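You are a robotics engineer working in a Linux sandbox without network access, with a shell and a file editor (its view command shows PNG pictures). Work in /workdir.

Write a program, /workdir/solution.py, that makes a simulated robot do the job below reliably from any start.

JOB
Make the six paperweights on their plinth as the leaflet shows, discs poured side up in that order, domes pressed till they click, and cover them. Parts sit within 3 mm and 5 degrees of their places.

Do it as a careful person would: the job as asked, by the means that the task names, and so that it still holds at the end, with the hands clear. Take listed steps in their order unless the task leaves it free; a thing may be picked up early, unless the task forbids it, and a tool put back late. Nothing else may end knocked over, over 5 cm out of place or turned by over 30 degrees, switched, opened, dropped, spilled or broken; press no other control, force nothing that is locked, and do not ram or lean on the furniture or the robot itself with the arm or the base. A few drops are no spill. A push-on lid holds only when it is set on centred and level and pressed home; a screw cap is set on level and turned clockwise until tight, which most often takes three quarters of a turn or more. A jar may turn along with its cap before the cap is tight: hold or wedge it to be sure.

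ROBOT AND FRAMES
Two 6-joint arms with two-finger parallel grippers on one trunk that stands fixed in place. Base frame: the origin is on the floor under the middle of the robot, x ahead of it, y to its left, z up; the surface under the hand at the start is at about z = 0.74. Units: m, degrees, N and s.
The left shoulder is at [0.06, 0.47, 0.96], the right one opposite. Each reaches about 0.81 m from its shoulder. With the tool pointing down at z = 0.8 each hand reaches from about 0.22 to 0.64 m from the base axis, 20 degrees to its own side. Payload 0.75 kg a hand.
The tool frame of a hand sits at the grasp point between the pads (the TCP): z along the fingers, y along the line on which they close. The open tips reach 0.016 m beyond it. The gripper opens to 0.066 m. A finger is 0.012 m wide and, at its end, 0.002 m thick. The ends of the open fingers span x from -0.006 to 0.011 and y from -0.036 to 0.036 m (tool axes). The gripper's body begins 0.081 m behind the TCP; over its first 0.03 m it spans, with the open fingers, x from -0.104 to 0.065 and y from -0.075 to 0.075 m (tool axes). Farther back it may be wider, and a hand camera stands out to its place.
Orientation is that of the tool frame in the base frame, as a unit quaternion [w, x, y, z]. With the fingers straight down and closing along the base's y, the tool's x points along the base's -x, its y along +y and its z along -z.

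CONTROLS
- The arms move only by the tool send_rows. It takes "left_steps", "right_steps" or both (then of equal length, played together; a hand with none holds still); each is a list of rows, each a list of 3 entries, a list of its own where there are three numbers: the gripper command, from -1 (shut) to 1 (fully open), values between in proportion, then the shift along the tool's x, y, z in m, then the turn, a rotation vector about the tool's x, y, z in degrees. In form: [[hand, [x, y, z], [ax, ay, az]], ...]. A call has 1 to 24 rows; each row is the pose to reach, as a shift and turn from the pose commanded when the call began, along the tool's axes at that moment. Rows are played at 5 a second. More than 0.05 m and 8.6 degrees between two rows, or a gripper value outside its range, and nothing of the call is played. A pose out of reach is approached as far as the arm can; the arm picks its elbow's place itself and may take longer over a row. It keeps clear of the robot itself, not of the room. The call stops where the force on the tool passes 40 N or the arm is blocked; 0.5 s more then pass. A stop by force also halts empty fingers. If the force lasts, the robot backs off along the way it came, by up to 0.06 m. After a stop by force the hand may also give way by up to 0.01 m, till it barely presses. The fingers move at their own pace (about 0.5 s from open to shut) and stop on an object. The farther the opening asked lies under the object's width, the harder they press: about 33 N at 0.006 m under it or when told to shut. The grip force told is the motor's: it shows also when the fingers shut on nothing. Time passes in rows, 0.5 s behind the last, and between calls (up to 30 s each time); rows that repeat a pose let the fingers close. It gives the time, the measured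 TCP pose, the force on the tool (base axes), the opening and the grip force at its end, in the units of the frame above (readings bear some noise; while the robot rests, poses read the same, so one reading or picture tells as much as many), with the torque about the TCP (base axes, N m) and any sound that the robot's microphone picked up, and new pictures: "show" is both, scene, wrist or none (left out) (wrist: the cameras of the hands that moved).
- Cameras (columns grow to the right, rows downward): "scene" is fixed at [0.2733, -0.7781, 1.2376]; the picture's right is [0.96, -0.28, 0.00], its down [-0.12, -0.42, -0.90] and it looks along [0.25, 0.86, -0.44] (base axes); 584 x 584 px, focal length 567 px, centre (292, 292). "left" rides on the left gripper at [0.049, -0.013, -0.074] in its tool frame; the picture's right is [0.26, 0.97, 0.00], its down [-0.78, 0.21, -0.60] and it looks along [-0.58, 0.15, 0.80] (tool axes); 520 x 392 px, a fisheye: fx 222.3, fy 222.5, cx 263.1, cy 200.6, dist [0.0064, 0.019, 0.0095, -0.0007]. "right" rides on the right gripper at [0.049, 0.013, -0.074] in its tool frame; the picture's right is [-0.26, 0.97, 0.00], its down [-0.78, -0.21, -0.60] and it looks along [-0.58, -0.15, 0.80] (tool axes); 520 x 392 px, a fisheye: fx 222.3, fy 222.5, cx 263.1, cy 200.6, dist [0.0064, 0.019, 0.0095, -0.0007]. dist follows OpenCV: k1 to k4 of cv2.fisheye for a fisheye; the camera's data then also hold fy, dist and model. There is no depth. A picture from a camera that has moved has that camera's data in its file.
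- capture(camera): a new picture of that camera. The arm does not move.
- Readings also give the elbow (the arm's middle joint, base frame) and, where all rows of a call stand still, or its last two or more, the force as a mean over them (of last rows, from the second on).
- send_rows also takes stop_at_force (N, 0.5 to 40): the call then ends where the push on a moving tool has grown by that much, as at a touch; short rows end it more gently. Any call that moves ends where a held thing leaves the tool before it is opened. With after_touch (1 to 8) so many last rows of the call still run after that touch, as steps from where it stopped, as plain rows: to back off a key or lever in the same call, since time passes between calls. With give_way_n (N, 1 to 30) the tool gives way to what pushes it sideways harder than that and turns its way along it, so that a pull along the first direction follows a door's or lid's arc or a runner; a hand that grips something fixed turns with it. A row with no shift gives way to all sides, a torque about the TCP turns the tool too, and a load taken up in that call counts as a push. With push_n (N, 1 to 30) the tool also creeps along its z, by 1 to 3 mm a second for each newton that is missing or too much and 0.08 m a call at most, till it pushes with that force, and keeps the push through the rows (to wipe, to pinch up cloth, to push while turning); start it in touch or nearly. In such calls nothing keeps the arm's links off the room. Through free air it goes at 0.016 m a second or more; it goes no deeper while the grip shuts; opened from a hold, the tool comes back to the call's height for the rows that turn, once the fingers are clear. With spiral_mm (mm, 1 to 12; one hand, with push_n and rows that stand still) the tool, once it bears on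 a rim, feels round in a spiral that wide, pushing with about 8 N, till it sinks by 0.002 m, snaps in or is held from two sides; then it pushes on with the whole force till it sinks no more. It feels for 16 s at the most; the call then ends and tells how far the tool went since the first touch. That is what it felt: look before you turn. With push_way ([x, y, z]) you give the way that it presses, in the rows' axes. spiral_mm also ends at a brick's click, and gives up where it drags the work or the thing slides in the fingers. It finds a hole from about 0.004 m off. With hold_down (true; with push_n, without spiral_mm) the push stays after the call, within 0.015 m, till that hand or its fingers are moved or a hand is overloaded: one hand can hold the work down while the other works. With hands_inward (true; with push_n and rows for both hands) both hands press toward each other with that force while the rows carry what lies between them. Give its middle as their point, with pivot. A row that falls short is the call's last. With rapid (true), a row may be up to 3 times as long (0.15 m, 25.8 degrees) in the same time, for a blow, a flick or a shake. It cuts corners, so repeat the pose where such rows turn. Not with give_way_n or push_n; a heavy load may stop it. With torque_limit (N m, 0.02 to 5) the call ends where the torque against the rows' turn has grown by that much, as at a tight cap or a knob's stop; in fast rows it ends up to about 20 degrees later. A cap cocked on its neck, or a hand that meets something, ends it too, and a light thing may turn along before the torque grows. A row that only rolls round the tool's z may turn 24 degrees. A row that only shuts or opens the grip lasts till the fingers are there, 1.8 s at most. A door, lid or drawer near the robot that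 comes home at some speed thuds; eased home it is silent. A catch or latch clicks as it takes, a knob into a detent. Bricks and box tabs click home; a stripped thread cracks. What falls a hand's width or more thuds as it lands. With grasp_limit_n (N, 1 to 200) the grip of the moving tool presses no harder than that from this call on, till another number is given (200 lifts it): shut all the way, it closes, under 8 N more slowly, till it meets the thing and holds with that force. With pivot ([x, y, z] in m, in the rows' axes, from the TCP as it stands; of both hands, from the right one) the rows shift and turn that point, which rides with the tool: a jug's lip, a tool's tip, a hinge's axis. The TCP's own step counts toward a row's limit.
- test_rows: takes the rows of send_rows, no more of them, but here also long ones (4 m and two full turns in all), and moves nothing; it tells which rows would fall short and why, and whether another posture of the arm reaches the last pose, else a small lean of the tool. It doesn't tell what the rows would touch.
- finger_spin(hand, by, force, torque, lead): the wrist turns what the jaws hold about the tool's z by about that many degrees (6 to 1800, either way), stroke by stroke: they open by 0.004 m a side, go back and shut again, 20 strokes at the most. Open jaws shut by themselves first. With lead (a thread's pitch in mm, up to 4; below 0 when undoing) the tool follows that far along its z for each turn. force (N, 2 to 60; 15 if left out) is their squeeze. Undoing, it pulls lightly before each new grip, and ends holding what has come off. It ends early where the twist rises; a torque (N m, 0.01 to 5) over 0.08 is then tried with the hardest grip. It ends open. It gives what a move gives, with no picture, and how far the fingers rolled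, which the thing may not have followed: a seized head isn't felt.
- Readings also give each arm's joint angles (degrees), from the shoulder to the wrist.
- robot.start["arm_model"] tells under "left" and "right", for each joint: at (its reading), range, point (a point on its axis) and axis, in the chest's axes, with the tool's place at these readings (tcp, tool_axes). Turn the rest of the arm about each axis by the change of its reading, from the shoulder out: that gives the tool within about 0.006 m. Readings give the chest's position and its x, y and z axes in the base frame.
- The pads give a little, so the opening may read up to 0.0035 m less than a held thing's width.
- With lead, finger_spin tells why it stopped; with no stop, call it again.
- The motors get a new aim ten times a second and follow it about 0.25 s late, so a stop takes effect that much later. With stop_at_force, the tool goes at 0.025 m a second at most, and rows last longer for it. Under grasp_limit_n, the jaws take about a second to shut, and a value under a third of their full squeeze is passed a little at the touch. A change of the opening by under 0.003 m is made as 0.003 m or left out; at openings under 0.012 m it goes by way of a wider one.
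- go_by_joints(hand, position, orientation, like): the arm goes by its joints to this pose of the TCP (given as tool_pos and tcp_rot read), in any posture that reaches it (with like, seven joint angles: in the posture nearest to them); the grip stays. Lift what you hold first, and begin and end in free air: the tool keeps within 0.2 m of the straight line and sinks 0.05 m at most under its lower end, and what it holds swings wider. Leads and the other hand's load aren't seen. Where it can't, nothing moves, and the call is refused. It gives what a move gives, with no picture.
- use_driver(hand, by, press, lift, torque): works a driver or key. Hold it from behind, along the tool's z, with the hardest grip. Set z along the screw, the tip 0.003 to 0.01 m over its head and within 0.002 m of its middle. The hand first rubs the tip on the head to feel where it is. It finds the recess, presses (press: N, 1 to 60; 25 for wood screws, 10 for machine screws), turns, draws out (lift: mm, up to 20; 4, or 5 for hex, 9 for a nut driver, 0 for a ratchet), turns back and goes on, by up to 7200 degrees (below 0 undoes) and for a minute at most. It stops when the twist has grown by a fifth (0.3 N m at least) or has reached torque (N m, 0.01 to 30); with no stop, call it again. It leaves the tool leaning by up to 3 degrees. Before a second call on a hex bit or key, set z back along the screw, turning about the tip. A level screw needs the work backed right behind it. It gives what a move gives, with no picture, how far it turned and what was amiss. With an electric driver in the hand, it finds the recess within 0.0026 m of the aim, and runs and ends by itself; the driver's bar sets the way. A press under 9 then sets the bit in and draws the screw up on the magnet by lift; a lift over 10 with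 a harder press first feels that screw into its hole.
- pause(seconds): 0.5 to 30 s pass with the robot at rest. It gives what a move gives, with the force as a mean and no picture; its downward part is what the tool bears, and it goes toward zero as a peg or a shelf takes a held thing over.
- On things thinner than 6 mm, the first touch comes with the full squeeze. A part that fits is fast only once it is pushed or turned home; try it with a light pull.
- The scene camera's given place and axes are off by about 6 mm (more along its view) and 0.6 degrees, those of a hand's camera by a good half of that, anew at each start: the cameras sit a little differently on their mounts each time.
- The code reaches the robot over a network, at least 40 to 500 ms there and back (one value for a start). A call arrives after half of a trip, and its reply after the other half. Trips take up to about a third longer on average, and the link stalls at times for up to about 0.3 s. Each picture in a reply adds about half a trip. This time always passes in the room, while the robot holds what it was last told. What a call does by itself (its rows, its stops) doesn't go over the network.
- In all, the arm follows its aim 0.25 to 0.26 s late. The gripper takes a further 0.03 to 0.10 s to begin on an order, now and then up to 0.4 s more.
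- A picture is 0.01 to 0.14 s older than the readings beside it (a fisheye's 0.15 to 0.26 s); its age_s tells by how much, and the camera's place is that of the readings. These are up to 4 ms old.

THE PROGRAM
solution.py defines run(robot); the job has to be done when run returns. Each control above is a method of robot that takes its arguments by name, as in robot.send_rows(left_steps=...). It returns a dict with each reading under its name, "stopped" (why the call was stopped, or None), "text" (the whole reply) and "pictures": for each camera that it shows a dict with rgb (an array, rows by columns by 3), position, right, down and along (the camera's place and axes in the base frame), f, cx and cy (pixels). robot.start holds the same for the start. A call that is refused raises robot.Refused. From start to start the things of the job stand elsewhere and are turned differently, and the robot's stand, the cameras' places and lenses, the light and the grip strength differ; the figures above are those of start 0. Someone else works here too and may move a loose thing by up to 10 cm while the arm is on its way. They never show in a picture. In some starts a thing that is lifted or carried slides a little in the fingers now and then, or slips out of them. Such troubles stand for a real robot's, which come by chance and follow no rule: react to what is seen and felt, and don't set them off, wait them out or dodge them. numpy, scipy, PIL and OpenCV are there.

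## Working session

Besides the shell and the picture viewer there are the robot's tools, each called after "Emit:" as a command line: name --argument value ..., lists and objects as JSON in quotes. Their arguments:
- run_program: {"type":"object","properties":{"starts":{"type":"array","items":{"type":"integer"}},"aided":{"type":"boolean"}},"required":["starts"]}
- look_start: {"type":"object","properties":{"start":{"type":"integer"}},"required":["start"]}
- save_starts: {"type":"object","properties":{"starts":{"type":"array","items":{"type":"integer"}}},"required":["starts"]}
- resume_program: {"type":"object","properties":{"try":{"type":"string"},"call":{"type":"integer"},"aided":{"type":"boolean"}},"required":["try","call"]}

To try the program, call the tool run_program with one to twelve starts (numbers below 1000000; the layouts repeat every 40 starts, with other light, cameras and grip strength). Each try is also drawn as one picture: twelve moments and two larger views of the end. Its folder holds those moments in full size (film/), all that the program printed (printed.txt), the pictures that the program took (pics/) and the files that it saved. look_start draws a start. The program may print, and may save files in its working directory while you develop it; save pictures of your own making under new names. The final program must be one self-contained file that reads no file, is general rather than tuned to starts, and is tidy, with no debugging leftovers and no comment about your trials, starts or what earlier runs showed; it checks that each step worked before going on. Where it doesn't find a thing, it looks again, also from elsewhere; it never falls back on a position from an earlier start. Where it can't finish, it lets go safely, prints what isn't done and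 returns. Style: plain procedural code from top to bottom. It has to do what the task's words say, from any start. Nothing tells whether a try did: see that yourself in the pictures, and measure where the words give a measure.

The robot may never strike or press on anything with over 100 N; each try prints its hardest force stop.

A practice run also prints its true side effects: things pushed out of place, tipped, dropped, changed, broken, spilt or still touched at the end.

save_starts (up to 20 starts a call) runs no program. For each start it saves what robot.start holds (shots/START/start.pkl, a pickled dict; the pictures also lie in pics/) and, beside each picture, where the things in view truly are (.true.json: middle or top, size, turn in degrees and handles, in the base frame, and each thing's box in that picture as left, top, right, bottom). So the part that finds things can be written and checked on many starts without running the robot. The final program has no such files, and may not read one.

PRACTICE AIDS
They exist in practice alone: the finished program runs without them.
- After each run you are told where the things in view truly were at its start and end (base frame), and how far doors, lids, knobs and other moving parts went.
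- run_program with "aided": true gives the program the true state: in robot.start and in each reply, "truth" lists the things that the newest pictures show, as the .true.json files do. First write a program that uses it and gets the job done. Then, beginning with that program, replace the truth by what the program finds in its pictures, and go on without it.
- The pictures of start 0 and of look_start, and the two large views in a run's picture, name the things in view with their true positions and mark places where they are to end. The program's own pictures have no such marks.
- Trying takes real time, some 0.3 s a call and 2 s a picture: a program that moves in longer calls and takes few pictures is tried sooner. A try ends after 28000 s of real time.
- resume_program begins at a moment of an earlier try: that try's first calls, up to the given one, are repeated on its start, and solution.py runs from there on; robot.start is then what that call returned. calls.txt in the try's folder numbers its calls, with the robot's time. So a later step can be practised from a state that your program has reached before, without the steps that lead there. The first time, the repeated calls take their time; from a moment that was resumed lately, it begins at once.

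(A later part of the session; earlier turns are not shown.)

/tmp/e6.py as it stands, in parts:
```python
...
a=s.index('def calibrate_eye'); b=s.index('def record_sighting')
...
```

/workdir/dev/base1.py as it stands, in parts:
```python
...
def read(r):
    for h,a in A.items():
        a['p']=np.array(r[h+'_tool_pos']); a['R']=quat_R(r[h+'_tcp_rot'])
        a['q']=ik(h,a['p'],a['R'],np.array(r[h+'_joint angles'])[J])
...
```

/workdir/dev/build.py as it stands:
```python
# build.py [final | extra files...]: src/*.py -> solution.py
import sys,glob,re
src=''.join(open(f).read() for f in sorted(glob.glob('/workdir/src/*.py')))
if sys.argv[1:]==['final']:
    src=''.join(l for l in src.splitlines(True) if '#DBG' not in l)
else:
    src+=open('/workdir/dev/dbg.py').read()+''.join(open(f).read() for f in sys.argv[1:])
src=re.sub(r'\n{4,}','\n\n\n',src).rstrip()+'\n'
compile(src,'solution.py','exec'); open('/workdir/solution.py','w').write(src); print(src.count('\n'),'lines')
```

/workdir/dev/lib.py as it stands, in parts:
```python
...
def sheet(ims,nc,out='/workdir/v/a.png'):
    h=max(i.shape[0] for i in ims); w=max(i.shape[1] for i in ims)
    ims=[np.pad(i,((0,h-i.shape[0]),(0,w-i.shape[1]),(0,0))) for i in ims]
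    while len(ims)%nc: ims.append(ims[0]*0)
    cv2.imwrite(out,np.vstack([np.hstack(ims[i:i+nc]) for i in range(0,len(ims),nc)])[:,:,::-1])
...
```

```bash
cd /workdir && cat src/g_plinth_steps.py src/i_cover.py | grep -v '#DBG'
```

```text
# ---------------------------------------------------------------- step 1: the plinth

def find_plinth(robot, arm, job):
    """Look for the plinth, first where it was last seen, then all over the table's middle."""
    spots = [job['plinth'][0]] if 'plinth' in job else []
    spots += [np.array([x, y, PLATE_Z]) for x, y in ((0.52, 0.02), (0.42, 0.0), (0.56, 0.1), (0.56, -0.1), (0.34, 0.0))]
    for spot in spots:
        view = look_at(robot, arm, spot, 0.31, lean=12.0)
        if not arm['sightings']:
            if not calibrate_eye(arm, view):
                continue
            view = view_of(robot, arm, view['reply'])
        fit = search_plinth(view, yaw_of(job['plinth'][1]) if 'plinth' in job else -90.0, job['made'])
        if fit:
            job['stand'] += 1
            record_sighting(arm, view, fit, job['stand'])
            job['plinth'] = calibrate_joints(arm)
            return
    raise Failed('the plinth was not found')


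def sight_plinth(robot, arm, job, viewpoints):
    """Look at the plinth from several sides, to learn its place and the errors of the arm's joints."""
    for distance, lean, roll in viewpoints:
        pos, rot = job['plinth']
        view = look_at(robot, arm, pos, distance, lean, roll, ahead=12.0)
        fit = fit_plinth(view, pos, rot, spread_of([2, 2, 2], [5, 5, 5]), job['made'])
        if fit['quality'] > 0.45 and fit['count'] > 80 and flat_distance(fit['pos'], pos) < 0.02:
            record_sighting(arm, view, fit, job['stand'])
            job['plinth'] = calibrate_joints(arm)
        else:
            find_plinth(robot, arm, job)


def choose_pinch(arm, pos, rot):
    """The tool's pose and the width for a pinch of the plate, nearly upright and in line with the pull, or None."""
    options = []
    for centre, yaw, width in BRIDGES:
        tip = pos + rot @ np.r_[centre, 0] * MM - UP * RECESS_DEPTH
        roll = wrapped(yaw_of(rot) + yaw - bearing(arm, tip), 180)
        for lean in range(0, 53, 2):
            axes = gripping(arm, tip, roll, lean)
            tcp = tip - axes @ [PAD_X + min(0.15 * lean, 5.0) * MM, 0, TIP]
            if can_reach(arm, tcp + 0.004 * outward(arm, tcp), axes, 14.0):
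                cost = lean + 0.05 * abs(roll) + 0.2 * abs(tip[1] - pos[1]) / MM - 2 * width
                options.append((cost, tcp, axes, width * MM))
                break
    return min(options, key=lambda option: option[0])[1:] if options else None


def drag_path(shift, lean):
    """Steps that make up a shift of the plinth: straight back from between the boards, and sideways at the last.

    A hand that leans far draws it only part of the way.
    """
    if lean > 9:
        shift = np.array([max(shift[0], -0.1 if lean < 36 else -0.06), 0, 0])
    corner = np.array([min(0.0, shift[0] + 0.06), 0, 0])
    return [step for a, b in ((0 * UP, corner), (corner, shift))
            for step in np.linspace(a, b, int(np.ceil(flat_distance(a, b) / 0.028)) + 1)[1:]]


def drag_plinth(robot, arm, job, goal):
    """Pinch the plinth and slide it toward a goal, with as much pull as keeps the hand on its path."""
    pos, rot = job['plinth']
    tcp, axes, width = choose_pinch(arm, pos, rot)
    above = within_reach(arm, tcp + UP * 0.03, axes)
    view = view_of(robot, arm, travel(robot, arm, above, axes, 1.0, look=True, height=0.86))
    fit = fit_plinth(view, pos, rot, spread_of([1, 1, 1], [3, 3, 2]), job['made'])
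    if fit['quality'] < 0.4:
        return
    tcp = fit['pos'] + fit['rot'] @ rot.T @ (tcp - pos)
    move(robot, arm, [(tcp + UP * 0.012, axes)], grip_for(width + 0.024))
    move(robot, arm, [(tcp, axes)], stride=0.006, push=-2 * UP)
    set_opening(robot, arm, 0.0)
    start, pull = tool_pose(arm)[0], 4.5
    path = drag_path(at_height(goal - pos[:2], 0), tilt_of(-axes))
    for to in start + np.array(path + path[-1:]).reshape(-1, 3):
        if abs(arm['opening'] - width) < 6 * MM and flat_distance(to, tool_pose(arm)[0]) > 8 * MM:
            way = unit(at_height(to - tool_pose(arm)[0], 0))
            move(robot, arm, [(to, axes)], stride=0.012, push=pull * way + UP)
            pull = float(np.clip(pull + 0.15 * (to - tool_pose(arm)[0]) @ way / MM, 0, 10))
    if arm['opening'] > width - 6 * MM:
        follow(robot, arm, [arm['joints']] * 3, push=0 * UP)
        set_opening(robot, arm, width + 0.018)
    now, axes = tool_pose(arm)
    job['plinth'] = (pos + at_height(now - start, 0), rot)
    move(robot, arm, [(within_reach(arm, now + UP * 0.04, axes), axes)], push=0 * UP)


def plinth_goal(pos, rot):
    """Where both hands reach all of the plinth: wholly on the table, and its recesses clear of the robot's stand."""
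    on_table = TABLE_FROM + np.abs(rot[0, :2]) @ PLINTH_HALF
    off_stand = STAND_CLEARS + max((rot @ slot_centre(colour))[0] for colour in PLACES)
    return np.array([max(on_table, off_stand), np.clip(pos[1], -0.008, 0.012)])


def bring_plinth(robot, job):
    """Draw the plinth to the middle of the table's near side and calibrate both arms on it."""
    arm, other = job['arms']['left'], job['arms']['right']
    park(robot, other)
    find_plinth(robot, arm, job)
    change = job['plinth'][0][1] < -0.015
    for attempt in range(10):
        if change:
            arm, other = other, arm
            park(robot, other)
            find_plinth(robot, arm, job)
        if len(arm['sightings']) < 3:
            sight_plinth(robot, arm, job, [(0.21, 0, 40), (0.21, 0, -40)])
        pos, rot = job['plinth']
        if flat_distance(pos, plinth_goal(pos, rot)) < 0.012 + 0.0016 * attempt:
            break
        change = choose_pinch(arm, pos, rot) is None
        if not change:
            drag_plinth(robot, arm, job, plinth_goal(pos, rot))
            find_plinth(robot, arm, job)
    else:
        raise Failed('the plinth could not be drawn within reach')
    job['plinth'] = (pos, rot if job['made'] else facing(rot, -90.0))
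    job['stand'] += 1
    for hand in (arm, other):
        if hand is other:
            find_plinth(robot, hand, job)
        sight_plinth(robot, hand, job, [(0.19, 0, 55), (0.15, 0, 0), (0.19, 0, -55)])
        hand['plinth'] = job['plinth']
        park(robot, hand)


# ---------------------------------------------------------------- step 5: the cover

def fit_walls(view, pos, rot, spread, tries=12000):
    """Fit the cover's upper edges, faint steps in tint and shade. Its pose counts from under the knob."""
    edges = np.vstack([box_edges(COVER_HALF, COVER_HEIGHT - KNOB_Z, (70, 48)),
                       box_edges(COVER_HALF - COVER_WALL, COVER_HEIGHT - COVER_WALL - KNOB_Z, (24, 16))])
    image = np.dstack([70 * warmth(view['image']), 40 * np.log(view['image'].mean(2) + 8)]).astype(np.float32)
    return fit_edges(view, lambda *_: edges, pos, rot, spread, image, faint=0.6, tries=tries)


def measure_cover(robot, arm, pos, yaws):
    """Look down on the standing cover, and fit its knob and then its walls, trying each of the yaws."""
    view = look_at(robot, arm, pos, 0.16, lean=3.0, ahead=11.0)
    knob = measure_part(view, 'knob', pos, np.eye(3), 3 * MM * unit(pos - view['pos']))
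    for tilt, tries in ((1.5, 6000), (8, 40000)):
        spread = spread_of([tilt, tilt, 4], [0.5, 0.5, 0.5])
        fits = [fit_walls(view, knob['pos'], yawed(yaw), spread, tries) for yaw in yaws]
        walls = max(fits, key=lambda fit: fit['quality'] * (fit['count'] > 50))
        if walls['quality'] > 0.45:
            break
    if not is_clear(knob) or walls['quality'] < 0.4:
        raise Setback('the cover is not where it was seen')
    return dict(knob, pos=(knob['pos'] + walls['pos']) / 2, rot=walls['rot'], walls=walls['quality']), view


def sight_cover(robot, arm, reply):
    """Measure how the cover hangs in the fingers. Gives the picture."""
    view = view_of(robot, arm, reply)
    pos, rot = view['tool_pos'], view['tool_rot']
    knob = fit_part(view, 'knob', *held_pose(arm), spread_of([0, 0, 0], [1.5, 0.6, 1.5], rot), masked=False)
    walls = fit_walls(view, knob['pos'], knob['rot'], spread_of([0.7, 1.5, 1.0], [0.3, 0.3, 0.3], rot))
    if walls['quality'] < 0.45:
        walls = fit_walls(view, knob['pos'], knob['rot'], spread_of([3, 7, 5], [0.3, 0.3, 0.3], rot), tries=40000)
    arm['held'].update(pos=rot.T @ (knob['pos'] - pos), rot=rot.T @ (walls if walls['quality'] > 0.4 else knob)['rot'])
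    return view


def holding_pose(arm, pos, rot):
    """The tool's pose that puts what it holds at a pose."""
    axes = rot @ arm['held']['rot'].T
    return pos - axes @ arm['held']['pos'], axes


def cover_seat(arm, yaw):
    """The pose that the cover has on the plinth's ledge, in the turn nearer to a yaw."""
    pos, rot = arm['plinth']
    return pos + (KNOB_Z - LEDGE_DEPTH) * rot[:, 2], facing(rot, yaw)


def is_over_plate(arm, pos, rot, height):
    """Whether the cover's walls go round the plate, with no corner more than a height over the ledge."""
    seat, axes = cover_seat(arm, yaw_of(rot))
    corners = np.array([np.r_[(COVER_HALF - COVER_WALL) * (x, y), -KNOB_Z] for x in (-1, 1) for y in (-1, 1)])
    feet = (corners @ rot.T + pos - seat) @ axes
    return (PLATE_HALF - np.abs(feet[:, :2])).max() < 2.5 * MM and feet[:, 2].max() + KNOB_Z < height


def is_covered(view, arm, job, cover):
    """Whether a picture shows the standing cover down on the ledge. It counts as level unless a tilt fits better."""
    refit_plinth(view, arm, job['made'])
    level = fit_walls(view, *cover_seat(arm, yaw_of(cover['rot'])), spread_of([0.2, 0.2, 0.6], [1.2, 1.2, 0.5]))
    rot = level['rot'] if level['quality'] > cover['walls'] - 0.04 else cover['rot']
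    return is_over_plate(arm, cover['pos'], rot, 3.5 * MM)


def draw_cover_nearer(robot, arm, job):
    """Set the cover down a little nearer, where the hand can take it with less lean."""
    pos, rot = held_pose(arm)
    job['last seen'] = pos - 0.042 * unit(np.array([1.0, 0, 0]) + 0.5 * outward(arm, pos))
    move(robot, arm, [holding_pose(arm, place + 0.008 * UP, rot) for place in (pos, job['last seen'])], stride=0.012)
    ease(robot, arm, arm['held']['pos'], job['last seen'] - 2 * MM * UP, push=-COVER_WEIGHT * UP)
    let_go(robot, arm)


def set_cover_aside(robot, arm, job):
    """Take the cover back to where it stood, and let go of it there."""
    pos, rot = held_pose(arm)
    home, axes = job['cover stood']
    high = PLATE_Z + KNOB_Z + 0.046
    axes = facing(axes, yaw_of(rot) + bearing(arm, home) - bearing(arm, pos))
    move(robot, arm, [holding_pose(arm, at_height(pos, high), rot), holding_pose(arm, at_height(home, high), axes),
                      holding_pose(arm, home + 0.008 * UP, axes)], stride=0.02)
    ease(robot, arm, arm['held']['pos'], home - 2 * MM * UP, push=-COVER_WEIGHT * UP)
    job['last seen'] = home
    let_go(robot, arm)


def carry_cover(robot, arm, job):
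    """Lift the cover, draw it in, and take it over the plinth, keeping it level."""
    pos, rot = held_pose(arm)
    seat, axes = cover_seat(arm, yaw_of(rot) + bearing(arm, arm['plinth'][0]) - bearing(arm, pos))
    if flat_distance(pos, seat) < 8 * MM and abs(yaw_of(rot.T @ axes)) < 4:
        return
    high, rot = seat[2] + 0.056, levelling(rot[:, 2]) @ rot
    inside = at_height(pos, high) - max(0.0, flat_distance(pos, arm['base']) - 0.6) * outward(arm, pos)
    rise = high if flat_distance(pos, seat) < 0.3 else min(high, pos[2] + 0.018)
    lifted, tool = holding_pose(arm, at_height(pos, rise), rot)
    move(robot, arm, [(within_reach(arm, lifted, tool), tool), holding_pose(arm, inside, rot)], stride=0.015)
    reply = move(robot, arm, [holding_pose(arm, at_height(seat, high), axes)], look=True, stride=0.02)
    sight_cover_seat(robot, arm, job, reply)


def sight_cover_seat(robot, arm, job, reply):
    """Measure the held cover and the plinth under it in one picture. Gives the cover's seat."""
    refit_plinth(sight_cover(robot, arm, reply), arm, job['made'])
    return cover_seat(arm, yaw_of(held_pose(arm)[1]))


def foot_of(pos, rot):
    """The middle between the lower edges of the cover's walls."""
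    return pos - KNOB_Z * rot[:, 2]


def lower_cover(robot, arm, job):
    """Line the cover up just over the plate and lower it. If a wall rests on the plate, try farther to that side."""
    seat, axes = cover_seat(arm, yaw_of(held_pose(arm)[1]))
    aside = np.zeros(3)
    for _ in range(4):
        for _ in range(4):
            above = holding_pose(arm, seat + (LEDGE_DEPTH + 8 * MM) * UP, axes)
            seat, axes = sight_cover_seat(robot, arm, job, move(robot, arm, [above], look=True, stride=0.008))
            twist = np.degrees(turn_of(axes.T @ held_pose(arm)[1]))
            if abs(twist[2]) < 0.35 and np.hypot(*twist[:2]) < 1.0 and flat_distance(held_pose(arm)[0], seat) < 4 * MM:
                break
        if np.abs(twist).max() > 3.5 or flat_distance(held_pose(arm)[0], seat) > 0.015:
            raise BadGrip('the cover does not line up')
        foot, way, beyond = foot_of(arm['held']['pos'], arm['held']['rot']), outward(arm, seat), 0.7 * MM
        settle(robot, arm, foot, foot_of(seat, axes) + aside + (LEDGE_DEPTH + 4.5 * MM) * UP, (0.9, 0.6, 2.0))
        for _ in range(3):
            to = foot_of(seat, axes) + aside + (LEDGE_DEPTH - 5 * MM) * UP - beyond * way
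            seat, axes = sight_cover_seat(robot, arm, job, ease(robot, arm, foot, to, look=True, push=0 * UP))
            pos, rot = held_pose(arm)
            beyond = np.clip((foot_of(pos, rot) - foot_of(seat, axes) - aside) @ way, -2 * MM, 2 * MM)
            if is_over_plate(arm, pos, rot, LEDGE_DEPTH - 1.5 * MM):
                to = foot_of(seat, axes) + aside - 2 * MM * UP - 0.7 * MM * way
                ease(robot, arm, foot, to, push=-COVER_WEIGHT * UP)
                return
        aside += 1.1 * MM * unit(at_height(axes[:, 2] - rot[:, 2], 0))


def add_cover(robot, arm, job):
    """Set the cover on the plinth's ledge, and take it up again as long as it does not sit there."""
    job['mistaken'], job['in the way'], trouble, cover, drawn = [], [], None, None, False
    for _ in range(8):
        try:
            if isinstance(trouble, PlinthMoved):
                follow_plinth(robot, arm, job)
            if isinstance(trouble, BadGrip):
                set_cover_aside(robot, arm, job)
            trouble = None
            if not arm['held']:
                if cover is None:
                    knob = find_part(robot, arm, job, 'knob', 'knob')
                    job['mistaken'].append(knob['pos'])
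                    cover = measure_cover(robot, arm, knob['pos'], range(0, 180, 10))[0]
                    job['mistaken'].pop()
                knob, rot, cover = dict(cover, rot=np.eye(3)), cover['rot'], None
                take(robot, arm, job, knob, 0)
                arm['held']['rot'] = tool_pose(arm)[1].T @ rot
                if 'cover stood' not in job or flat_distance(held_pose(arm)[0], arm['plinth'][0]) > 0.25:
                    job['cover stood'] = held_pose(arm)
                if attitude(arm, *tool_pose(arm))[1] > 25 and not drawn:
                    draw_cover_nearer(robot, arm, job)
                    drawn = True
                    continue
                sight_cover(robot, arm, dict(pictures={}))
            carry_cover(robot, arm, job)
            lower_cover(robot, arm, job)
            job['last seen'], rot = held_pose(arm)
            let_go(robot, arm)
            cover, view = measure_cover(robot, arm, job['last seen'], [yaw_of(rot)])
            if is_covered(view, arm, job, cover):
                return
        except Setback as setback:
            trouble = setback
            if isinstance(setback, Slipped):
                job['last seen'] = tool_pose(arm)[0]
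    raise Failed('the cover does not sit on the plinth')
```

```bash
cd /workdir && cp -r src dev/src_064 && python3 dev/build.py final && python3 dev/lint.py 120; wc -l solution.py; grep -n "DBG\|note(\|keep(\|trace(\|open(\|truth\|pickle" solution.py; python3 -c "import ast;ast.parse(open('solution.py').read())"; python3 -m pyflakes solution.py 2>&1 | head
```

```text
1750 lines
0 long []
1750 solution.py
python3.13: No module named pyflakes
```

Emit:
run_program --starts '[20,21,22,23,24,25,26,27,28,29]' --aided false

```text
start 20: the program ran to its end; ended at 884 s after 390 calls; force stops 0; side effects: none; picture: runs/064_start20/film.png
truly, at the start (base frame, m): slate plinth middle [0.534, 0.072, 0.752], turned 168.0 degrees; metal setting middle [0.484, 0.332, 0.758], turned 157.0 degrees; teal poured disc middle [0.485, -0.271, 0.759], turned -96.0 degrees; metal setting middle [0.457, 0.255, 0.755], turned 165.0 degrees; orange poured disc middle [0.542, -0.277, 0.759], turned -96.0 degrees; metal setting middle [0.575, 0.324, 0.758], turned -90.0 degrees; purple poured disc middle [0.497, -0.148, 0.759], turned -96.0 degrees; metal setting middle [0.575, 0.252, 0.758], turned -90.0 degrees; yellow poured disc middle [0.548, -0.215, 0.759], turned -96.0 degrees; metal setting middle [0.647, 0.324, 0.758], turned -90.0 degrees; blue poured disc middle [0.555, -0.153, 0.759], turned -96.0 degrees; metal setting middle [0.647, 0.252, 0.758], turned -90.0 degrees; pink poured disc middle [0.491, -0.21, 0.759], turned -96.0 degrees; clear cover middle [0.673, -0.227, 0.784], turned -96.0 degrees; glass dome middle [0.503, 0.468, 0.76], turned -90.0 degrees; glass dome middle [0.503, 0.396, 0.76], turned -90.0 degrees
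truly, at the end (base frame, m): slate plinth middle [0.315, 0.002, 0.752], turned 177.0 degrees; metal setting middle [0.313, -0.032, 0.77], turned 111.0 degrees; teal poured disc middle [0.251, 0.037, 0.775], turned -53.0 degrees; metal setting middle [0.38, -0.036, 0.77], turned 106.0 degrees; orange poured disc middle [0.318, 0.033, 0.775], turned -54.0 degrees; metal setting middle [0.252, 0.038, 0.77], turned -138.0 degrees; metal setting middle [0.248, -0.028, 0.77], turned -137.0 degrees; yellow poured disc middle [0.249, -0.028, 0.775], turned -54.0 degrees; metal setting middle [0.384, 0.03, 0.77], turned -127.0 degrees; blue poured disc middle [0.313, -0.032, 0.775], turned -69.0 degrees; metal setting middle [0.318, 0.034, 0.77], turned -128.0 degrees; pink poured disc middle [0.38, -0.035, 0.775], turned -74.0 degrees; clear cover middle [0.314, 0.001, 0.791], turned -3.0 degrees; glass dome middle [0.38, -0.036, 0.784], turned -146.0 degrees; glass dome middle [0.313, -0.032, 0.784], turned -141.0 degrees; glass dome middle [0.248, -0.028, 0.784], turned -160.0 degrees

start 21: the program ran to its end; ended at 942 s after 400 calls; force stops 0; side effects: none; picture: runs/064_start21/film.png
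truly, at the start (base frame, m): slate plinth middle [0.561, -0.049, 0.752], turned 166.0 degrees; metal setting middle [0.47, 0.208, 0.758], turned -96.0 degrees; teal poured disc middle [0.484, -0.376, 0.759], turned -92.0 degrees; metal setting middle [0.503, 0.152, 0.758], turned -90.0 degrees; orange poured disc middle [0.542, -0.378, 0.759], turned -92.0 degrees; metal setting middle [0.566, 0.234, 0.758], turned 57.0 degrees; purple poured disc middle [0.487, -0.252, 0.759], turned -92.0 degrees; metal setting middle [0.575, 0.152, 0.758], turned -90.0 degrees; yellow poured disc middle [0.543, -0.316, 0.759], turned -92.0 degrees; metal setting middle [0.647, 0.224, 0.758], turned -90.0 degrees; blue poured disc middle [0.545, -0.254, 0.759], turned -92.0 degrees; metal setting middle [0.658, 0.129, 0.758], turned -12.0 degrees; pink poured disc middle [0.485, -0.314, 0.759], turned -92.0 degrees; clear cover middle [0.668, -0.319, 0.784], turned -92.0 degrees; glass dome middle [0.46, 0.394, 0.757], turned -114.0 degrees; glass dome middle [0.48, 0.273, 0.76], turned -109.0 degrees
truly, at the end (base frame, m): slate plinth middle [0.336, -0.006, 0.752], turned 158.0 degrees; metal setting middle [0.385, -0.063, 0.77], turned -123.0 degrees; teal poured disc middle [0.287, 0.048, 0.775], turned -66.0 degrees; metal setting middle [0.324, -0.038, 0.77], turned -116.0 degrees; orange poured disc middle [0.348, 0.024, 0.775], turned -44.0 degrees; metal setting middle [0.263, -0.013, 0.77], turned 15.0 degrees; purple poured disc middle [0.409, -0.001, 0.775], turned -5.0 degrees; metal setting middle [0.409, -0.001, 0.77], turned -110.0 degrees; yellow poured disc middle [0.263, -0.014, 0.775], turned -41.0 degrees; metal setting middle [0.348, 0.024, 0.77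], turned -123.0 degrees; blue poured disc middle [0.324, -0.038, 0.775], turned -55.0 degrees; metal setting middle [0.288, 0.048, 0.77], turned -48.0 degrees; pink poured disc middle [0.385, -0.064, 0.775], turned -62.0 degrees; clear cover middle [0.336, -0.006, 0.791], turned -22.0 degrees; glass dome middle [0.385, -0.063, 0.784], turned -145.0 degrees; glass dome middle [0.324, -0.038, 0.784], turned -145.0 degrees

start 22: the program ran to its end; ended at 768 s after 368 calls; force stops 0; side effects: none; picture: runs/064_start22/film.png
truly, at the start (base frame, m): slate plinth middle [0.467, 0.075, 0.752], turned -90.0 degrees; metal setting middle [0.453, 0.324, 0.758], turned -90.0 degrees; teal poured disc middle [0.443, -0.274, 0.759], turned -87.0 degrees; metal setting middle [0.453, 0.252, 0.758], turned -90.0 degrees; orange poured disc middle [0.501, -0.271, 0.759], turned -87.0 degrees; metal setting middle [0.525, 0.324, 0.758], turned -90.0 degrees; purple poured disc middle [0.436, -0.15, 0.759], turned -87.0 degrees; metal setting middle [0.533, 0.229, 0.758], turned 113.0 degrees; yellow poured disc middle [0.497, -0.209, 0.759], turned -87.0 degrees; metal setting middle [0.597, 0.324, 0.758], turned -90.0 degrees; blue poured disc middle [0.494, -0.147, 0.759], turned -87.0 degrees; metal setting middle [0.618, 0.218, 0.758], turned 136.0 degrees; pink poured disc middle [0.439, -0.212, 0.759], turned -87.0 degrees; clear cover middle [0.622, -0.202, 0.784], turned -87.0 degrees; glass dome middle [0.453, 0.468, 0.76], turned -90.0 degrees; glass dome middle [0.419, 0.394, 0.76], turned -91.0 degrees
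truly, at the end (base frame, m): slate plinth middle [0.295, 0.014, 0.752], turned -89.0 degrees; metal setting middle [0.261, 0.078, 0.77], turned -133.0 degrees; teal poured disc middle [0.328, 0.081, 0.775], turned -49.0 degrees; metal setting middle [0.265, -0.054, 0.77], turned -125.0 degrees; orange poured disc middle [0.33, 0.014, 0.775], turned -50.0 degrees; metal setting middle [0.262, 0.012, 0.77], turned -139.0 degrees; purple poured disc middle [0.331, -0.053, 0.775], turned -72.0 degrees; metal setting middle [0.331, -0.052, 0.77], turned 71.0 degrees; yellow poured disc middle [0.26, 0.078, 0.775], turned -49.0 degrees; metal setting middle [0.328, 0.08, 0.77], turned -130.0 degrees; blue poured disc middle [0.262, 0.012, 0.775], turned -56.0 degrees; metal setting middle [0.33, 0.013, 0.77], turned 103.0 degrees; pink poured disc middle [0.265, -0.055, 0.775], turned -55.0 degrees; clear cover middle [0.295, 0.015, 0.791], turned -89.0 degrees; glass dome middle [0.262, 0.012, 0.784], turned -156.0 degrees; glass dome middle [0.265, -0.054, 0.784], turned -143.0 degrees

start 23: the program ran to its end; ended at 860 s after 396 calls; force stops 0; side effects: none; picture: runs/064_start23/film.png
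truly, at the start (base frame, m): slate plinth middle [0.487, -0.03, 0.752], turned 170.0 degrees; metal setting middle [0.421, 0.216, 0.758], turned -72.0 degrees; teal poured disc middle [0.448, -0.352, 0.759], turned -83.0 degrees; metal setting middle [0.453, 0.152, 0.758], turned -90.0 degrees; orange poured disc middle [0.505, -0.345, 0.759], turned -83.0 degrees; metal setting middle [0.525, 0.224, 0.758], turned -90.0 degrees; purple poured disc middle [0.433, -0.229, 0.759], turned -83.0 degrees; metal setting middle [0.525, 0.152, 0.758], turned -90.0 degrees; yellow poured disc middle [0.498, -0.283, 0.759], turned -83.0 degrees; metal setting middle [0.597, 0.224, 0.758], turned -90.0 degrees; blue poured disc middle [0.49, -0.222, 0.759], turned -83.0 degrees; metal setting middle [0.612, 0.106, 0.755], turned 20.0 degrees; pink poured disc middle [0.44, -0.29, 0.759], turned -83.0 degrees; clear cover middle [0.622, -0.268, 0.784], turned -83.0 degrees; glass dome middle [0.437, 0.381, 0.76], turned -42.0 degrees; glass dome middle [0.453, 0.296, 0.76], turned -90.0 degrees
truly, at the end (base frame, m): slate plinth middle [0.329, -0.003, 0.752], turned 167.0 degrees; metal setting middle [0.387, -0.051, 0.77], turned -91.0 degrees; teal poured disc middle [0.273, 0.043, 0.775], turned -29.0 degrees; metal setting middle [0.323, -0.035, 0.77], turned -119.0 degrees; orange poured disc middle [0.336, 0.028, 0.775], turned -42.0 degrees; metal setting middle [0.258, -0.022, 0.77], turned -122.0 degrees; purple poured disc middle [0.401, 0.013, 0.775], turned -61.0 degrees; metal setting middle [0.402, 0.013, 0.77], turned -110.0 degrees; yellow poured disc middle [0.258, -0.021, 0.775], turned -38.0 degrees; metal setting middle [0.337, 0.028, 0.77],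 turned -124.0 degrees; blue poured disc middle [0.323, -0.036, 0.775], turned -60.0 degrees; metal setting middle [0.273, 0.043, 0.77], turned 13.0 degrees; pink poured disc middle [0.387, -0.051, 0.775], turned -54.0 degrees; clear cover middle [0.329, -0.003, 0.791], turned -13.0 degrees; glass dome middle [0.387, -0.051, 0.784], turned -85.0 degrees; glass dome middle [0.323, -0.035, 0.784], turned -131.0 degrees

start 24: the program ran to its end; ended at 967 s after 410 calls; force stops 0; side effects: none; picture: runs/064_start24/film.png
truly, at the start (base frame, m): slate plinth middle [0.513, -0.033, 0.752], turned -129.0 degrees; metal setting middle [0.468, 0.237, 0.758], turned 179.0 degrees; teal poured disc middle [0.49, -0.357, 0.759], turned -90.0 degrees; metal setting middle [0.557, 0.154, 0.758], turned -69.0 degrees; orange poured disc middle [0.548, -0.357, 0.759], turned -90.0 degrees; metal setting middle [0.575, 0.224, 0.758], turned -90.0 degrees; purple poured disc middle [0.49, -0.233, 0.759], turned -90.0 degrees; metal setting middle [0.624, 0.158, 0.758], turned -167.0 degrees; yellow poured disc middle [0.548, -0.295, 0.759], turned -90.0 degrees; metal setting middle [0.647, 0.224, 0.758], turned -90.0 degrees; blue poured disc middle [0.548, -0.233, 0.759], turned -90.0 degrees; metal setting middle [0.693, 0.112, 0.755], turned 96.0 degrees; pink poured disc middle [0.49, -0.295, 0.759], turned -90.0 degrees; clear cover middle [0.673, -0.295, 0.784], turned -90.0 degrees; glass dome middle [0.491, 0.37, 0.76], turned -172.0 degrees; glass dome middle [0.503, 0.296, 0.76], turned -90.0 degrees
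truly, at the end (base frame, m): slate plinth middle [0.323, 0.009, 0.752], turned -145.0 degrees; metal setting middle [0.249, -0.004, 0.77], turned 139.0 degrees; teal poured disc middle [0.395, 0.02, 0.775], turned -49.0 degrees; metal setting middle [0.359, 0.073, 0.77], turned -88.0 degrees; orange poured disc middle [0.343, -0.018, 0.775], turned -39.0 degrees; metal setting middle [0.304, 0.035, 0.77], turned -126.0 degrees; purple poured disc middle [0.289, -0.057, 0.776], turned -2.0 degrees; metal setting middle [0.343, -0.019, 0.77], turned 163.0 degrees; yellow poured disc middle [0.359, 0.074, 0.775], turned -48.0 degrees; metal setting middle [0.289, -0.057, 0.77], turned -135.0 degrees; blue poured disc middle [0.305, 0.035, 0.775], turned -54.0 degrees; metal setting middle [0.395, 0.02, 0.77], turned 141.0 degrees; pink poured disc middle [0.25, -0.004, 0.775], turned -46.0 degrees; clear cover middle [0.322, 0.008, 0.791], turned 35.0 degrees; glass dome middle [0.249, -0.004, 0.784], turned 137.0 degrees; glass dome middle [0.304, 0.035, 0.784], turned -132.0 degrees

start 25: the program ran to its end; ended at 740 s after 359 calls; force stops 0; side effects: none; picture: runs/064_start25/film.png
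truly, at the start (base frame, m): slate plinth middle [0.467, 0.03, 0.752], turned -159.0 degrees; metal setting middle [0.453, 0.274, 0.758], turned -90.0 degrees; teal poured disc middle [0.44, -0.307, 0.759], turned -90.0 degrees; metal setting middle [0.42, 0.207, 0.758], turned 151.0 degrees; orange poured disc middle [0.498, -0.307, 0.759], turned -90.0 degrees; metal setting middle [0.525, 0.274, 0.758], turned -90.0 degrees; purple poured disc middle [0.44, -0.183, 0.759], turned -90.0 degrees; metal setting middle [0.525, 0.202, 0.758], turned -90.0 degrees; yellow poured disc middle [0.498, -0.245, 0.759], turned -90.0 degrees; metal setting middle [0.597, 0.274, 0.758], turned -90.0 degrees; blue poured disc middle [0.498, -0.183, 0.759], turned -90.0 degrees; metal setting middle [0.597, 0.202, 0.758], turned -90.0 degrees; pink poured disc middle [0.44, -0.245, 0.759], turned -90.0 degrees; clear cover middle [0.625, -0.275, 0.784], turned -71.0 degrees; glass dome middle [0.453, 0.418, 0.76], turned -90.0 degrees; glass dome middle [0.453, 0.346, 0.76], turned -90.0 degrees
truly, at the end (base frame, m): slate plinth middle [0.345, 0.014, 0.752], turned -157.0 degrees; metal setting middle [0.271, 0.017, 0.77], turned -130.0 degrees; teal poured disc middle [0.419, 0.009, 0.775], turned -61.0 degrees; metal setting middle [0.333, 0.044, 0.77], turned 130.0 degrees; orange poured disc middle [0.36, -0.016, 0.775], turned -52.0 degrees; metal setting middle [0.394, 0.07, 0.77], turned -123.0 degrees; purple poured disc middle [0.3, -0.043, 0.775], turned -67.0 degrees; metal setting middle [0.299, -0.043, 0.77], turned -123.0 degrees; yellow poured disc middle [0.394, 0.07, 0.775], turned -62.0 degrees; metal setting middle [0.359, -0.016, 0.77], turned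 -127.0 degrees; blue poured disc middle [0.333, 0.045, 0.775], turned -62.0 degrees; metal setting middle [0.419, 0.009, 0.77], turned -117.0 degrees; pink poured disc middle [0.27, 0.018, 0.775], turned -52.0 degrees; clear cover middle [0.345, 0.015, 0.791], turned 23.0 degrees; glass dome middle [0.271, 0.017, 0.784], turned -142.0 degrees; glass dome middle [0.333, 0.044, 0.784], turned -132.0 degrees

start 26: the program ran to its end; ended at 785 s after 373 calls; force stops 0; side effects: none; picture: runs/064_start26/film.png
truly, at the start (base frame, m): slate plinth middle [0.484, 0.021, 0.752], turned -87.0 degrees; metal setting middle [0.453, 0.273, 0.758], turned -87.0 degrees; teal poured disc middle [0.445, -0.329, 0.759], turned -87.0 degrees; metal setting middle [0.457, 0.201, 0.758], turned -87.0 degrees; orange poured disc middle [0.503, -0.326, 0.759], turned -87.0 degrees; metal setting middle [0.525, 0.277, 0.758], turned -87.0 degrees; purple poured disc middle [0.438, -0.205, 0.759], turned -87.0 degrees; metal setting middle [0.529, 0.205, 0.758], turned -87.0 degrees; yellow poured disc middle [0.499, -0.264, 0.759], turned -87.0 degrees; metal setting middle [0.597, 0.281, 0.758], turned -87.0 degrees; blue poured disc middle [0.496, -0.202, 0.759], turned -87.0 degrees; metal setting middle [0.601, 0.209, 0.758], turned -87.0 degrees; pink poured disc middle [0.441, -0.267, 0.759], turned -87.0 degrees; clear cover middle [0.62, -0.303, 0.784], turned -89.0 degrees; glass dome middle [0.442, 0.431, 0.76], turned -109.0 degrees; glass dome middle [0.449, 0.345, 0.76], turned -87.0 degrees
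truly, at the end (base frame, m): slate plinth middle [0.313, 0.01, 0.752], turned -84.0 degrees; metal setting middle [0.288, -0.06, 0.77], turned -126.0 degrees; teal poured disc middle [0.34, 0.077, 0.775], turned -44.0 degrees; metal setting middle [0.281, 0.005, 0.77], turned -118.0 degrees; orange poured disc middle [0.347, 0.013, 0.775], turned -46.0 degrees; metal setting middle [0.274, 0.071, 0.77], turned -126.0 degrees; purple poured disc middle [0.354, -0.054, 0.775], turned -69.0 degrees; metal setting middle [0.354, -0.053, 0.77], turned -117.0 degrees; yellow poured disc middle [0.274, 0.071, 0.775], turned -39.0 degrees; metal setting middle [0.347, 0.012, 0.77], turned -132.0 degrees; blue poured disc middle [0.28, 0.004, 0.775], turned -53.0 degrees; metal setting middle [0.34, 0.078, 0.77], turned -119.0 degrees; pink poured disc middle [0.288, -0.061, 0.775], turned -52.0 degrees; clear cover middle [0.314, 0.01, 0.791], turned -84.0 degrees; glass dome middle [0.288, -0.06, 0.784], turned -170.0 degrees; glass dome middle [0.281, 0.005, 0.784], turned -135.0 degrees

start 27: the program ran to its end; ended at 790 s after 358 calls; force stops 0; side effects: none; picture: runs/064_start27/film.png
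truly, at the start (base frame, m): slate plinth middle [0.482, 0.05, 0.752], turned -154.0 degrees; metal setting middle [0.453, 0.324, 0.758], turned -90.0 degrees; teal poured disc middle [0.441, -0.278, 0.759], turned -90.0 degrees; metal setting middle [0.453, 0.252, 0.758], turned -90.0 degrees; orange poured disc middle [0.499, -0.277, 0.759], turned -90.0 degrees; metal setting middle [0.525, 0.324, 0.758], turned -90.0 degrees; purple poured disc middle [0.44, -0.154, 0.759], turned -90.0 degrees; metal setting middle [0.546, 0.251, 0.758], turned -6.0 degrees; yellow poured disc middle [0.499, -0.215, 0.759], turned -90.0 degrees; metal setting middle [0.597, 0.324, 0.758], turned -90.0 degrees; blue poured disc middle [0.498, -0.153, 0.759], turned -90.0 degrees; metal setting middle [0.626, 0.237, 0.758], turned 136.0 degrees; pink poured disc middle [0.441, -0.216, 0.759], turned -90.0 degrees; clear cover middle [0.624, -0.214, 0.784], turned -90.0 degrees; glass dome middle [0.41, 0.472, 0.759], turned -41.0 degrees; glass dome middle [0.453, 0.396, 0.76], turned -90.0 degrees
truly, at the end (base frame, m): slate plinth middle [0.35, 0.017, 0.752], turned -151.0 degrees; metal setting middle [0.277, 0.013, 0.77], turned -137.0 degrees; teal poured disc middle [0.424, 0.019, 0.775], turned -63.0 degrees; metal setting middle [0.335, 0.045, 0.77], turned -117.0 degrees; orange poured disc middle [0.367, -0.012, 0.775], turned -56.0 degrees; metal setting middle [0.367, -0.012, 0.77], turned -129.0 degrees; purple poured disc middle [0.31, -0.045, 0.775], turned -149.0 degrees; metal setting middle [0.391, 0.077, 0.77], turned -35.0 degrees; yellow poured disc middle [0.391, 0.077, 0.775], turned -62.0 degrees; metal setting middle [0.31, -0.045, 0.77],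 turned -140.0 degrees; blue poured disc middle [0.336, 0.045, 0.775], turned -60.0 degrees; metal setting middle [0.424, 0.02, 0.77], turned 108.0 degrees; clear cover middle [0.349, 0.015, 0.791], turned 29.0 degrees; glass dome middle [0.277, 0.013, 0.784], turned -103.0 degrees; glass dome middle [0.335, 0.045, 0.784], turned -137.0 degrees; glass dome middle [0.391, 0.077, 0.784], turned -180.0 degrees

start 28: the program ran to its end; ended at 765 s after 366 calls; force stops 0; side effects: none; picture: runs/064_start28/film.png
truly, at the start (base frame, m): slate plinth middle [0.465, -0.029, 0.752], turned 174.0 degrees; metal setting middle [0.453, 0.224, 0.758], turned -90.0 degrees; teal poured disc middle [0.434, -0.371, 0.759], turned -92.0 degrees; metal setting middle [0.464, 0.138, 0.758], turned 19.0 degrees; orange poured disc middle [0.492, -0.373, 0.759], turned -92.0 degrees; metal setting middle [0.525, 0.224, 0.758], turned -90.0 degrees; purple poured disc middle [0.439, -0.247, 0.759], turned -92.0 degrees; metal setting middle [0.525, 0.152, 0.758], turned -90.0 degrees; yellow poured disc middle [0.494, -0.311, 0.759], turned -92.0 degrees; metal setting middle [0.597, 0.224, 0.758], turned -90.0 degrees; blue poured disc middle [0.497, -0.249, 0.759], turned -92.0 degrees; metal setting middle [0.642, 0.124, 0.756], turned -153.0 degrees; pink poured disc middle [0.436, -0.309, 0.759], turned -92.0 degrees; clear cover middle [0.619, -0.317, 0.784], turned -92.0 degrees; glass dome middle [0.453, 0.368, 0.76], turned -90.0 degrees; glass dome middle [0.453, 0.296, 0.76], turned -90.0 degrees
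truly, at the end (base frame, m): slate plinth middle [0.349, -0.003, 0.752], turned 174.0 degrees; metal setting middle [0.412, -0.044, 0.77], turned -110.0 degrees; teal poured disc middle [0.287, 0.035, 0.775], turned -44.0 degrees; metal setting middle [0.346, -0.037, 0.77], turned -3.0 degrees; orange poured disc middle [0.353, 0.029, 0.775], turned -39.0 degrees; metal setting middle [0.28, -0.03, 0.77], turned -127.0 degrees; purple poured disc middle [0.419, 0.022, 0.775], turned 9.0 degrees; metal setting middle [0.419, 0.021, 0.77], turned -108.0 degrees; yellow poured disc middle [0.281, -0.03, 0.776], turned -49.0 degrees; metal setting middle [0.353, 0.028, 0.77], turned -121.0 degrees; blue poured disc middle [0.345, -0.037, 0.775], turned -62.0 degrees; metal setting middle [0.287, 0.035, 0.77], turned 102.0 degrees; pink poured disc middle [0.412, -0.045, 0.775], turned -51.0 degrees; clear cover middle [0.349, -0.005, 0.791], turned -6.0 degrees; glass dome middle [0.412, -0.044, 0.784], turned -133.0 degrees; glass dome middle [0.346, -0.037, 0.784], turned -128.0 degrees

start 29: the program ran to its end; ended at 864 s after 371 calls; force stops 0; side effects: none; picture: runs/064_start29/film.png
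truly, at the start (base frame, m): slate plinth middle [0.448, -0.033, 0.752], turned 102.0 degrees; metal setting middle [0.453, 0.224, 0.758], turned -90.0 degrees; teal poured disc middle [0.44, -0.357, 0.759], turned -90.0 degrees; metal setting middle [0.434, 0.144, 0.758], turned 126.0 degrees; orange poured disc middle [0.498, -0.357, 0.759], turned -90.0 degrees; metal setting middle [0.525, 0.224, 0.758], turned -90.0 degrees; purple poured disc middle [0.44, -0.233, 0.759], turned -90.0 degrees; metal setting middle [0.525, 0.152, 0.758], turned -90.0 degrees; yellow poured disc middle [0.498, -0.295, 0.759], turned -90.0 degrees; metal setting middle [0.597, 0.224, 0.758], turned -90.0 degrees; blue poured disc middle [0.498, -0.233, 0.759], turned -90.0 degrees; metal setting middle [0.597, 0.128, 0.758], turned 19.0 degrees; pink poured disc middle [0.44, -0.295, 0.759], turned -90.0 degrees; clear cover middle [0.623, -0.295, 0.784], turned -90.0 degrees; glass dome middle [0.453, 0.368, 0.76], turned -90.0 degrees; glass dome middle [0.453, 0.296, 0.76], turned -90.0 degrees
truly, at the end (base frame, m): slate plinth middle [0.315, -0.015, 0.752], turned 102.0 degrees; metal setting middle [0.295, -0.088, 0.77], turned -118.0 degrees; teal poured disc middle [0.334, 0.055, 0.775], turned -35.0 degrees; metal setting middle [0.283, -0.023, 0.77], turned 102.0 degrees; orange poured disc middle [0.348, -0.01, 0.775], turned -47.0 degrees; metal setting middle [0.27, 0.042, 0.77], turned -128.0 degrees; purple poured disc middle [0.362, -0.074, 0.775], turned -70.0 degrees; metal setting middle [0.362, -0.074, 0.77], turned -116.0 degrees; yellow poured disc middle [0.271, 0.042, 0.775], turned -45.0 degrees; metal setting middle [0.348, -0.009, 0.77],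 turned -125.0 degrees; blue poured disc middle [0.282, -0.023, 0.775], turned -55.0 degrees; metal setting middle [0.334, 0.055, 0.77], turned 0.0 degrees; pink poured disc middle [0.295, -0.088, 0.775], turned -51.0 degrees; clear cover middle [0.315, -0.015, 0.791], turned -78.0 degrees; glass dome middle [0.295, -0.088, 0.784], turned -138.0 degrees; glass dome middle [0.283, -0.023, 0.784], turned -131.0 degrees
```

```bash
cd /workdir && cp solution.py dev/final_064.py && for s in 20 21 22 23 24 25 26 27 28 29; do echo "$s printed: $(wc -c < runs/064_start$s/printed.txt) pics $(ls runs/064_start$s/pics/*.png | wc -l)"; done; ls runs/064_start20 runs/064_start20/film; ls runs/064_start20/pics | tail -8; head -20 runs/064_start20/calls.txt | cut -c1-200; tail -5 runs/064_start20/calls.txt | cut -c1-200; cat dev/discs.py
```

```text
20 printed: 0 pics 136
21 printed: 0 pics 135
22 printed: 0 pics 127
23 printed: 0 pics 132
24 printed: 0 pics 146
25 printed: 0 pics 118
26 printed: 0 pics 122
27 printed: 0 pics 124
28 printed: 0 pics 124
29 printed: 0 pics 125
runs/064_start20:
calls.txt
film
film.png
pics
printed.txt
solution.py

runs/064_start20/film:
00_0s.png
01_39s.png
02_70s.png
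03_112s.png
04_158s.png
05_199s.png
06_281s.png
07_351s.png
08_494s.png
09_685s.png
10_761s.png
11_884s.png
432_right.json
432_right.png
433_right.json
433_right.png
435_right.json
435_right.png
439_right.json
439_right.png
1 0.9 s go_by_joints
2 4.0 s send_rows
3 4.9 s go_by_joints
4 8.2 s send_rows
5 13.4 s send_rows
6 18.0 s send_rows
7 22.6 s send_rows
8 24.2 s send_rows
9 25.9 s send_rows
10 27.1 s send_rows
11 28.8 s send_rows
12 30.5 s send_rows
13 32.2 s send_rows
14 33.9 s send_rows
15 35.6 s send_rows
16 37.3 s send_rows
17 39.0 s send_rows
18 40.6 s send_rows
19 42.3 s send_rows
20 44.0 s send_rows
386 872.1 s send_rows
387 875.6 s send_rows
388 877.2 s send_rows
389 882.8 s send_rows
390 884.2 s send_rows
# discs.py run : crops of every placed disc (and the last view)
exec(open('/workdir/dev/lib.py').read())
ims=[]
for d in sorted(x for p in sys.argv[1:] for x in glob.glob('/workdir/runs/'+p+'*')):
    name=os.path.basename(d); V,K=load_run(name+'/'[:0]) if False else (None,None)
    V={};K=[]
    with open(d+'/views.pkl','rb') as f:
        while True:
            try: e=pickle.load(f)
            except Exception: break
            if 'tag' in e: K.append(e)
            else: V[e['n']]=e
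    row=[]
    for k in K:
        if k['tag']=='placed' and k['fits'][0]['kind']=='disc':
            v=get_view(V[k['n']]); c=project(v,k['fits'][0]['pos']).astype(int); x,y=np.clip(c[0],50,470),np.clip(c[1],50,342)
            row.append(overlay(v,[],S=1,box=(x-50,y-50,x+50,y+50),text=name[-3:]+' %d'%k['n']))
    row=row[-6:]; ims+=row+[np.zeros((100,100,3),np.uint8)]*(6-len(row))
sheet(ims,12)
```

View /workdir/runs/064_start24/film.png

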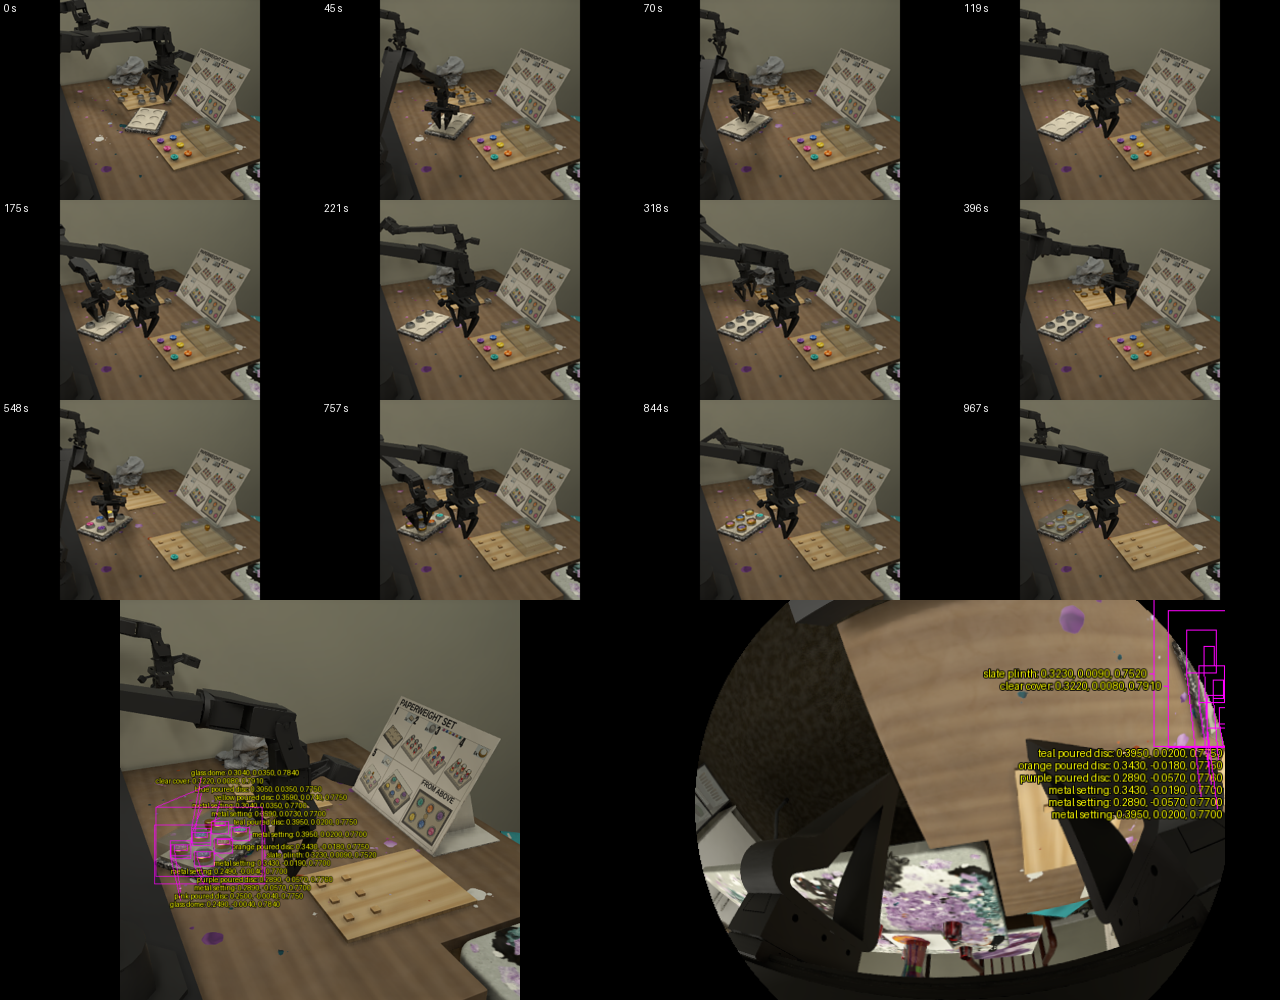

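```bash
cd /workdir && cat > dev/ends.py <<'EOF'
# ends.py RUN : last wrist picture of every try (v/a.png), and each try's leaflet (v/b.png)
exec(open('/workdir/dev/lib.py').read())
A=[];B=[]
for d in sorted(glob.glob('/workdir/runs/'+sys.argv[1]+'*')):
    f=sorted(glob.glob(d+'/pics/*_right.png'))[-1]
    im=cv2.imread(f)[::-1,::-1,::-1][90:392,90:430]
    im=cv2.resize(im,None,fx=1.2,fy=1.2,interpolation=cv2.INTER_CUBIC); cv2.putText(im,d[-7:],(3,14),0,0.5,(0,255,255),1); A.append(im)
    im=cv2.imread(sorted(glob.glob(d+'/film/*.png'))[-1])[:,:,::-1]; h,w=im.shape[:2]
    im=im[int(h*.15):int(h*.7),int(w*.45):].copy(); im=cv2.resize(im,(400,400),interpolation=cv2.INTER_CUBIC); cv2.putText(im,d[-7:],(3,14),0,0.5,(0,255,255),1); B.append(im)
sheet(A,4); sheet(B,4,'/workdir/v/b.png')
EOF
python3 dev/ends.py 064
```

```text
(no output)
```

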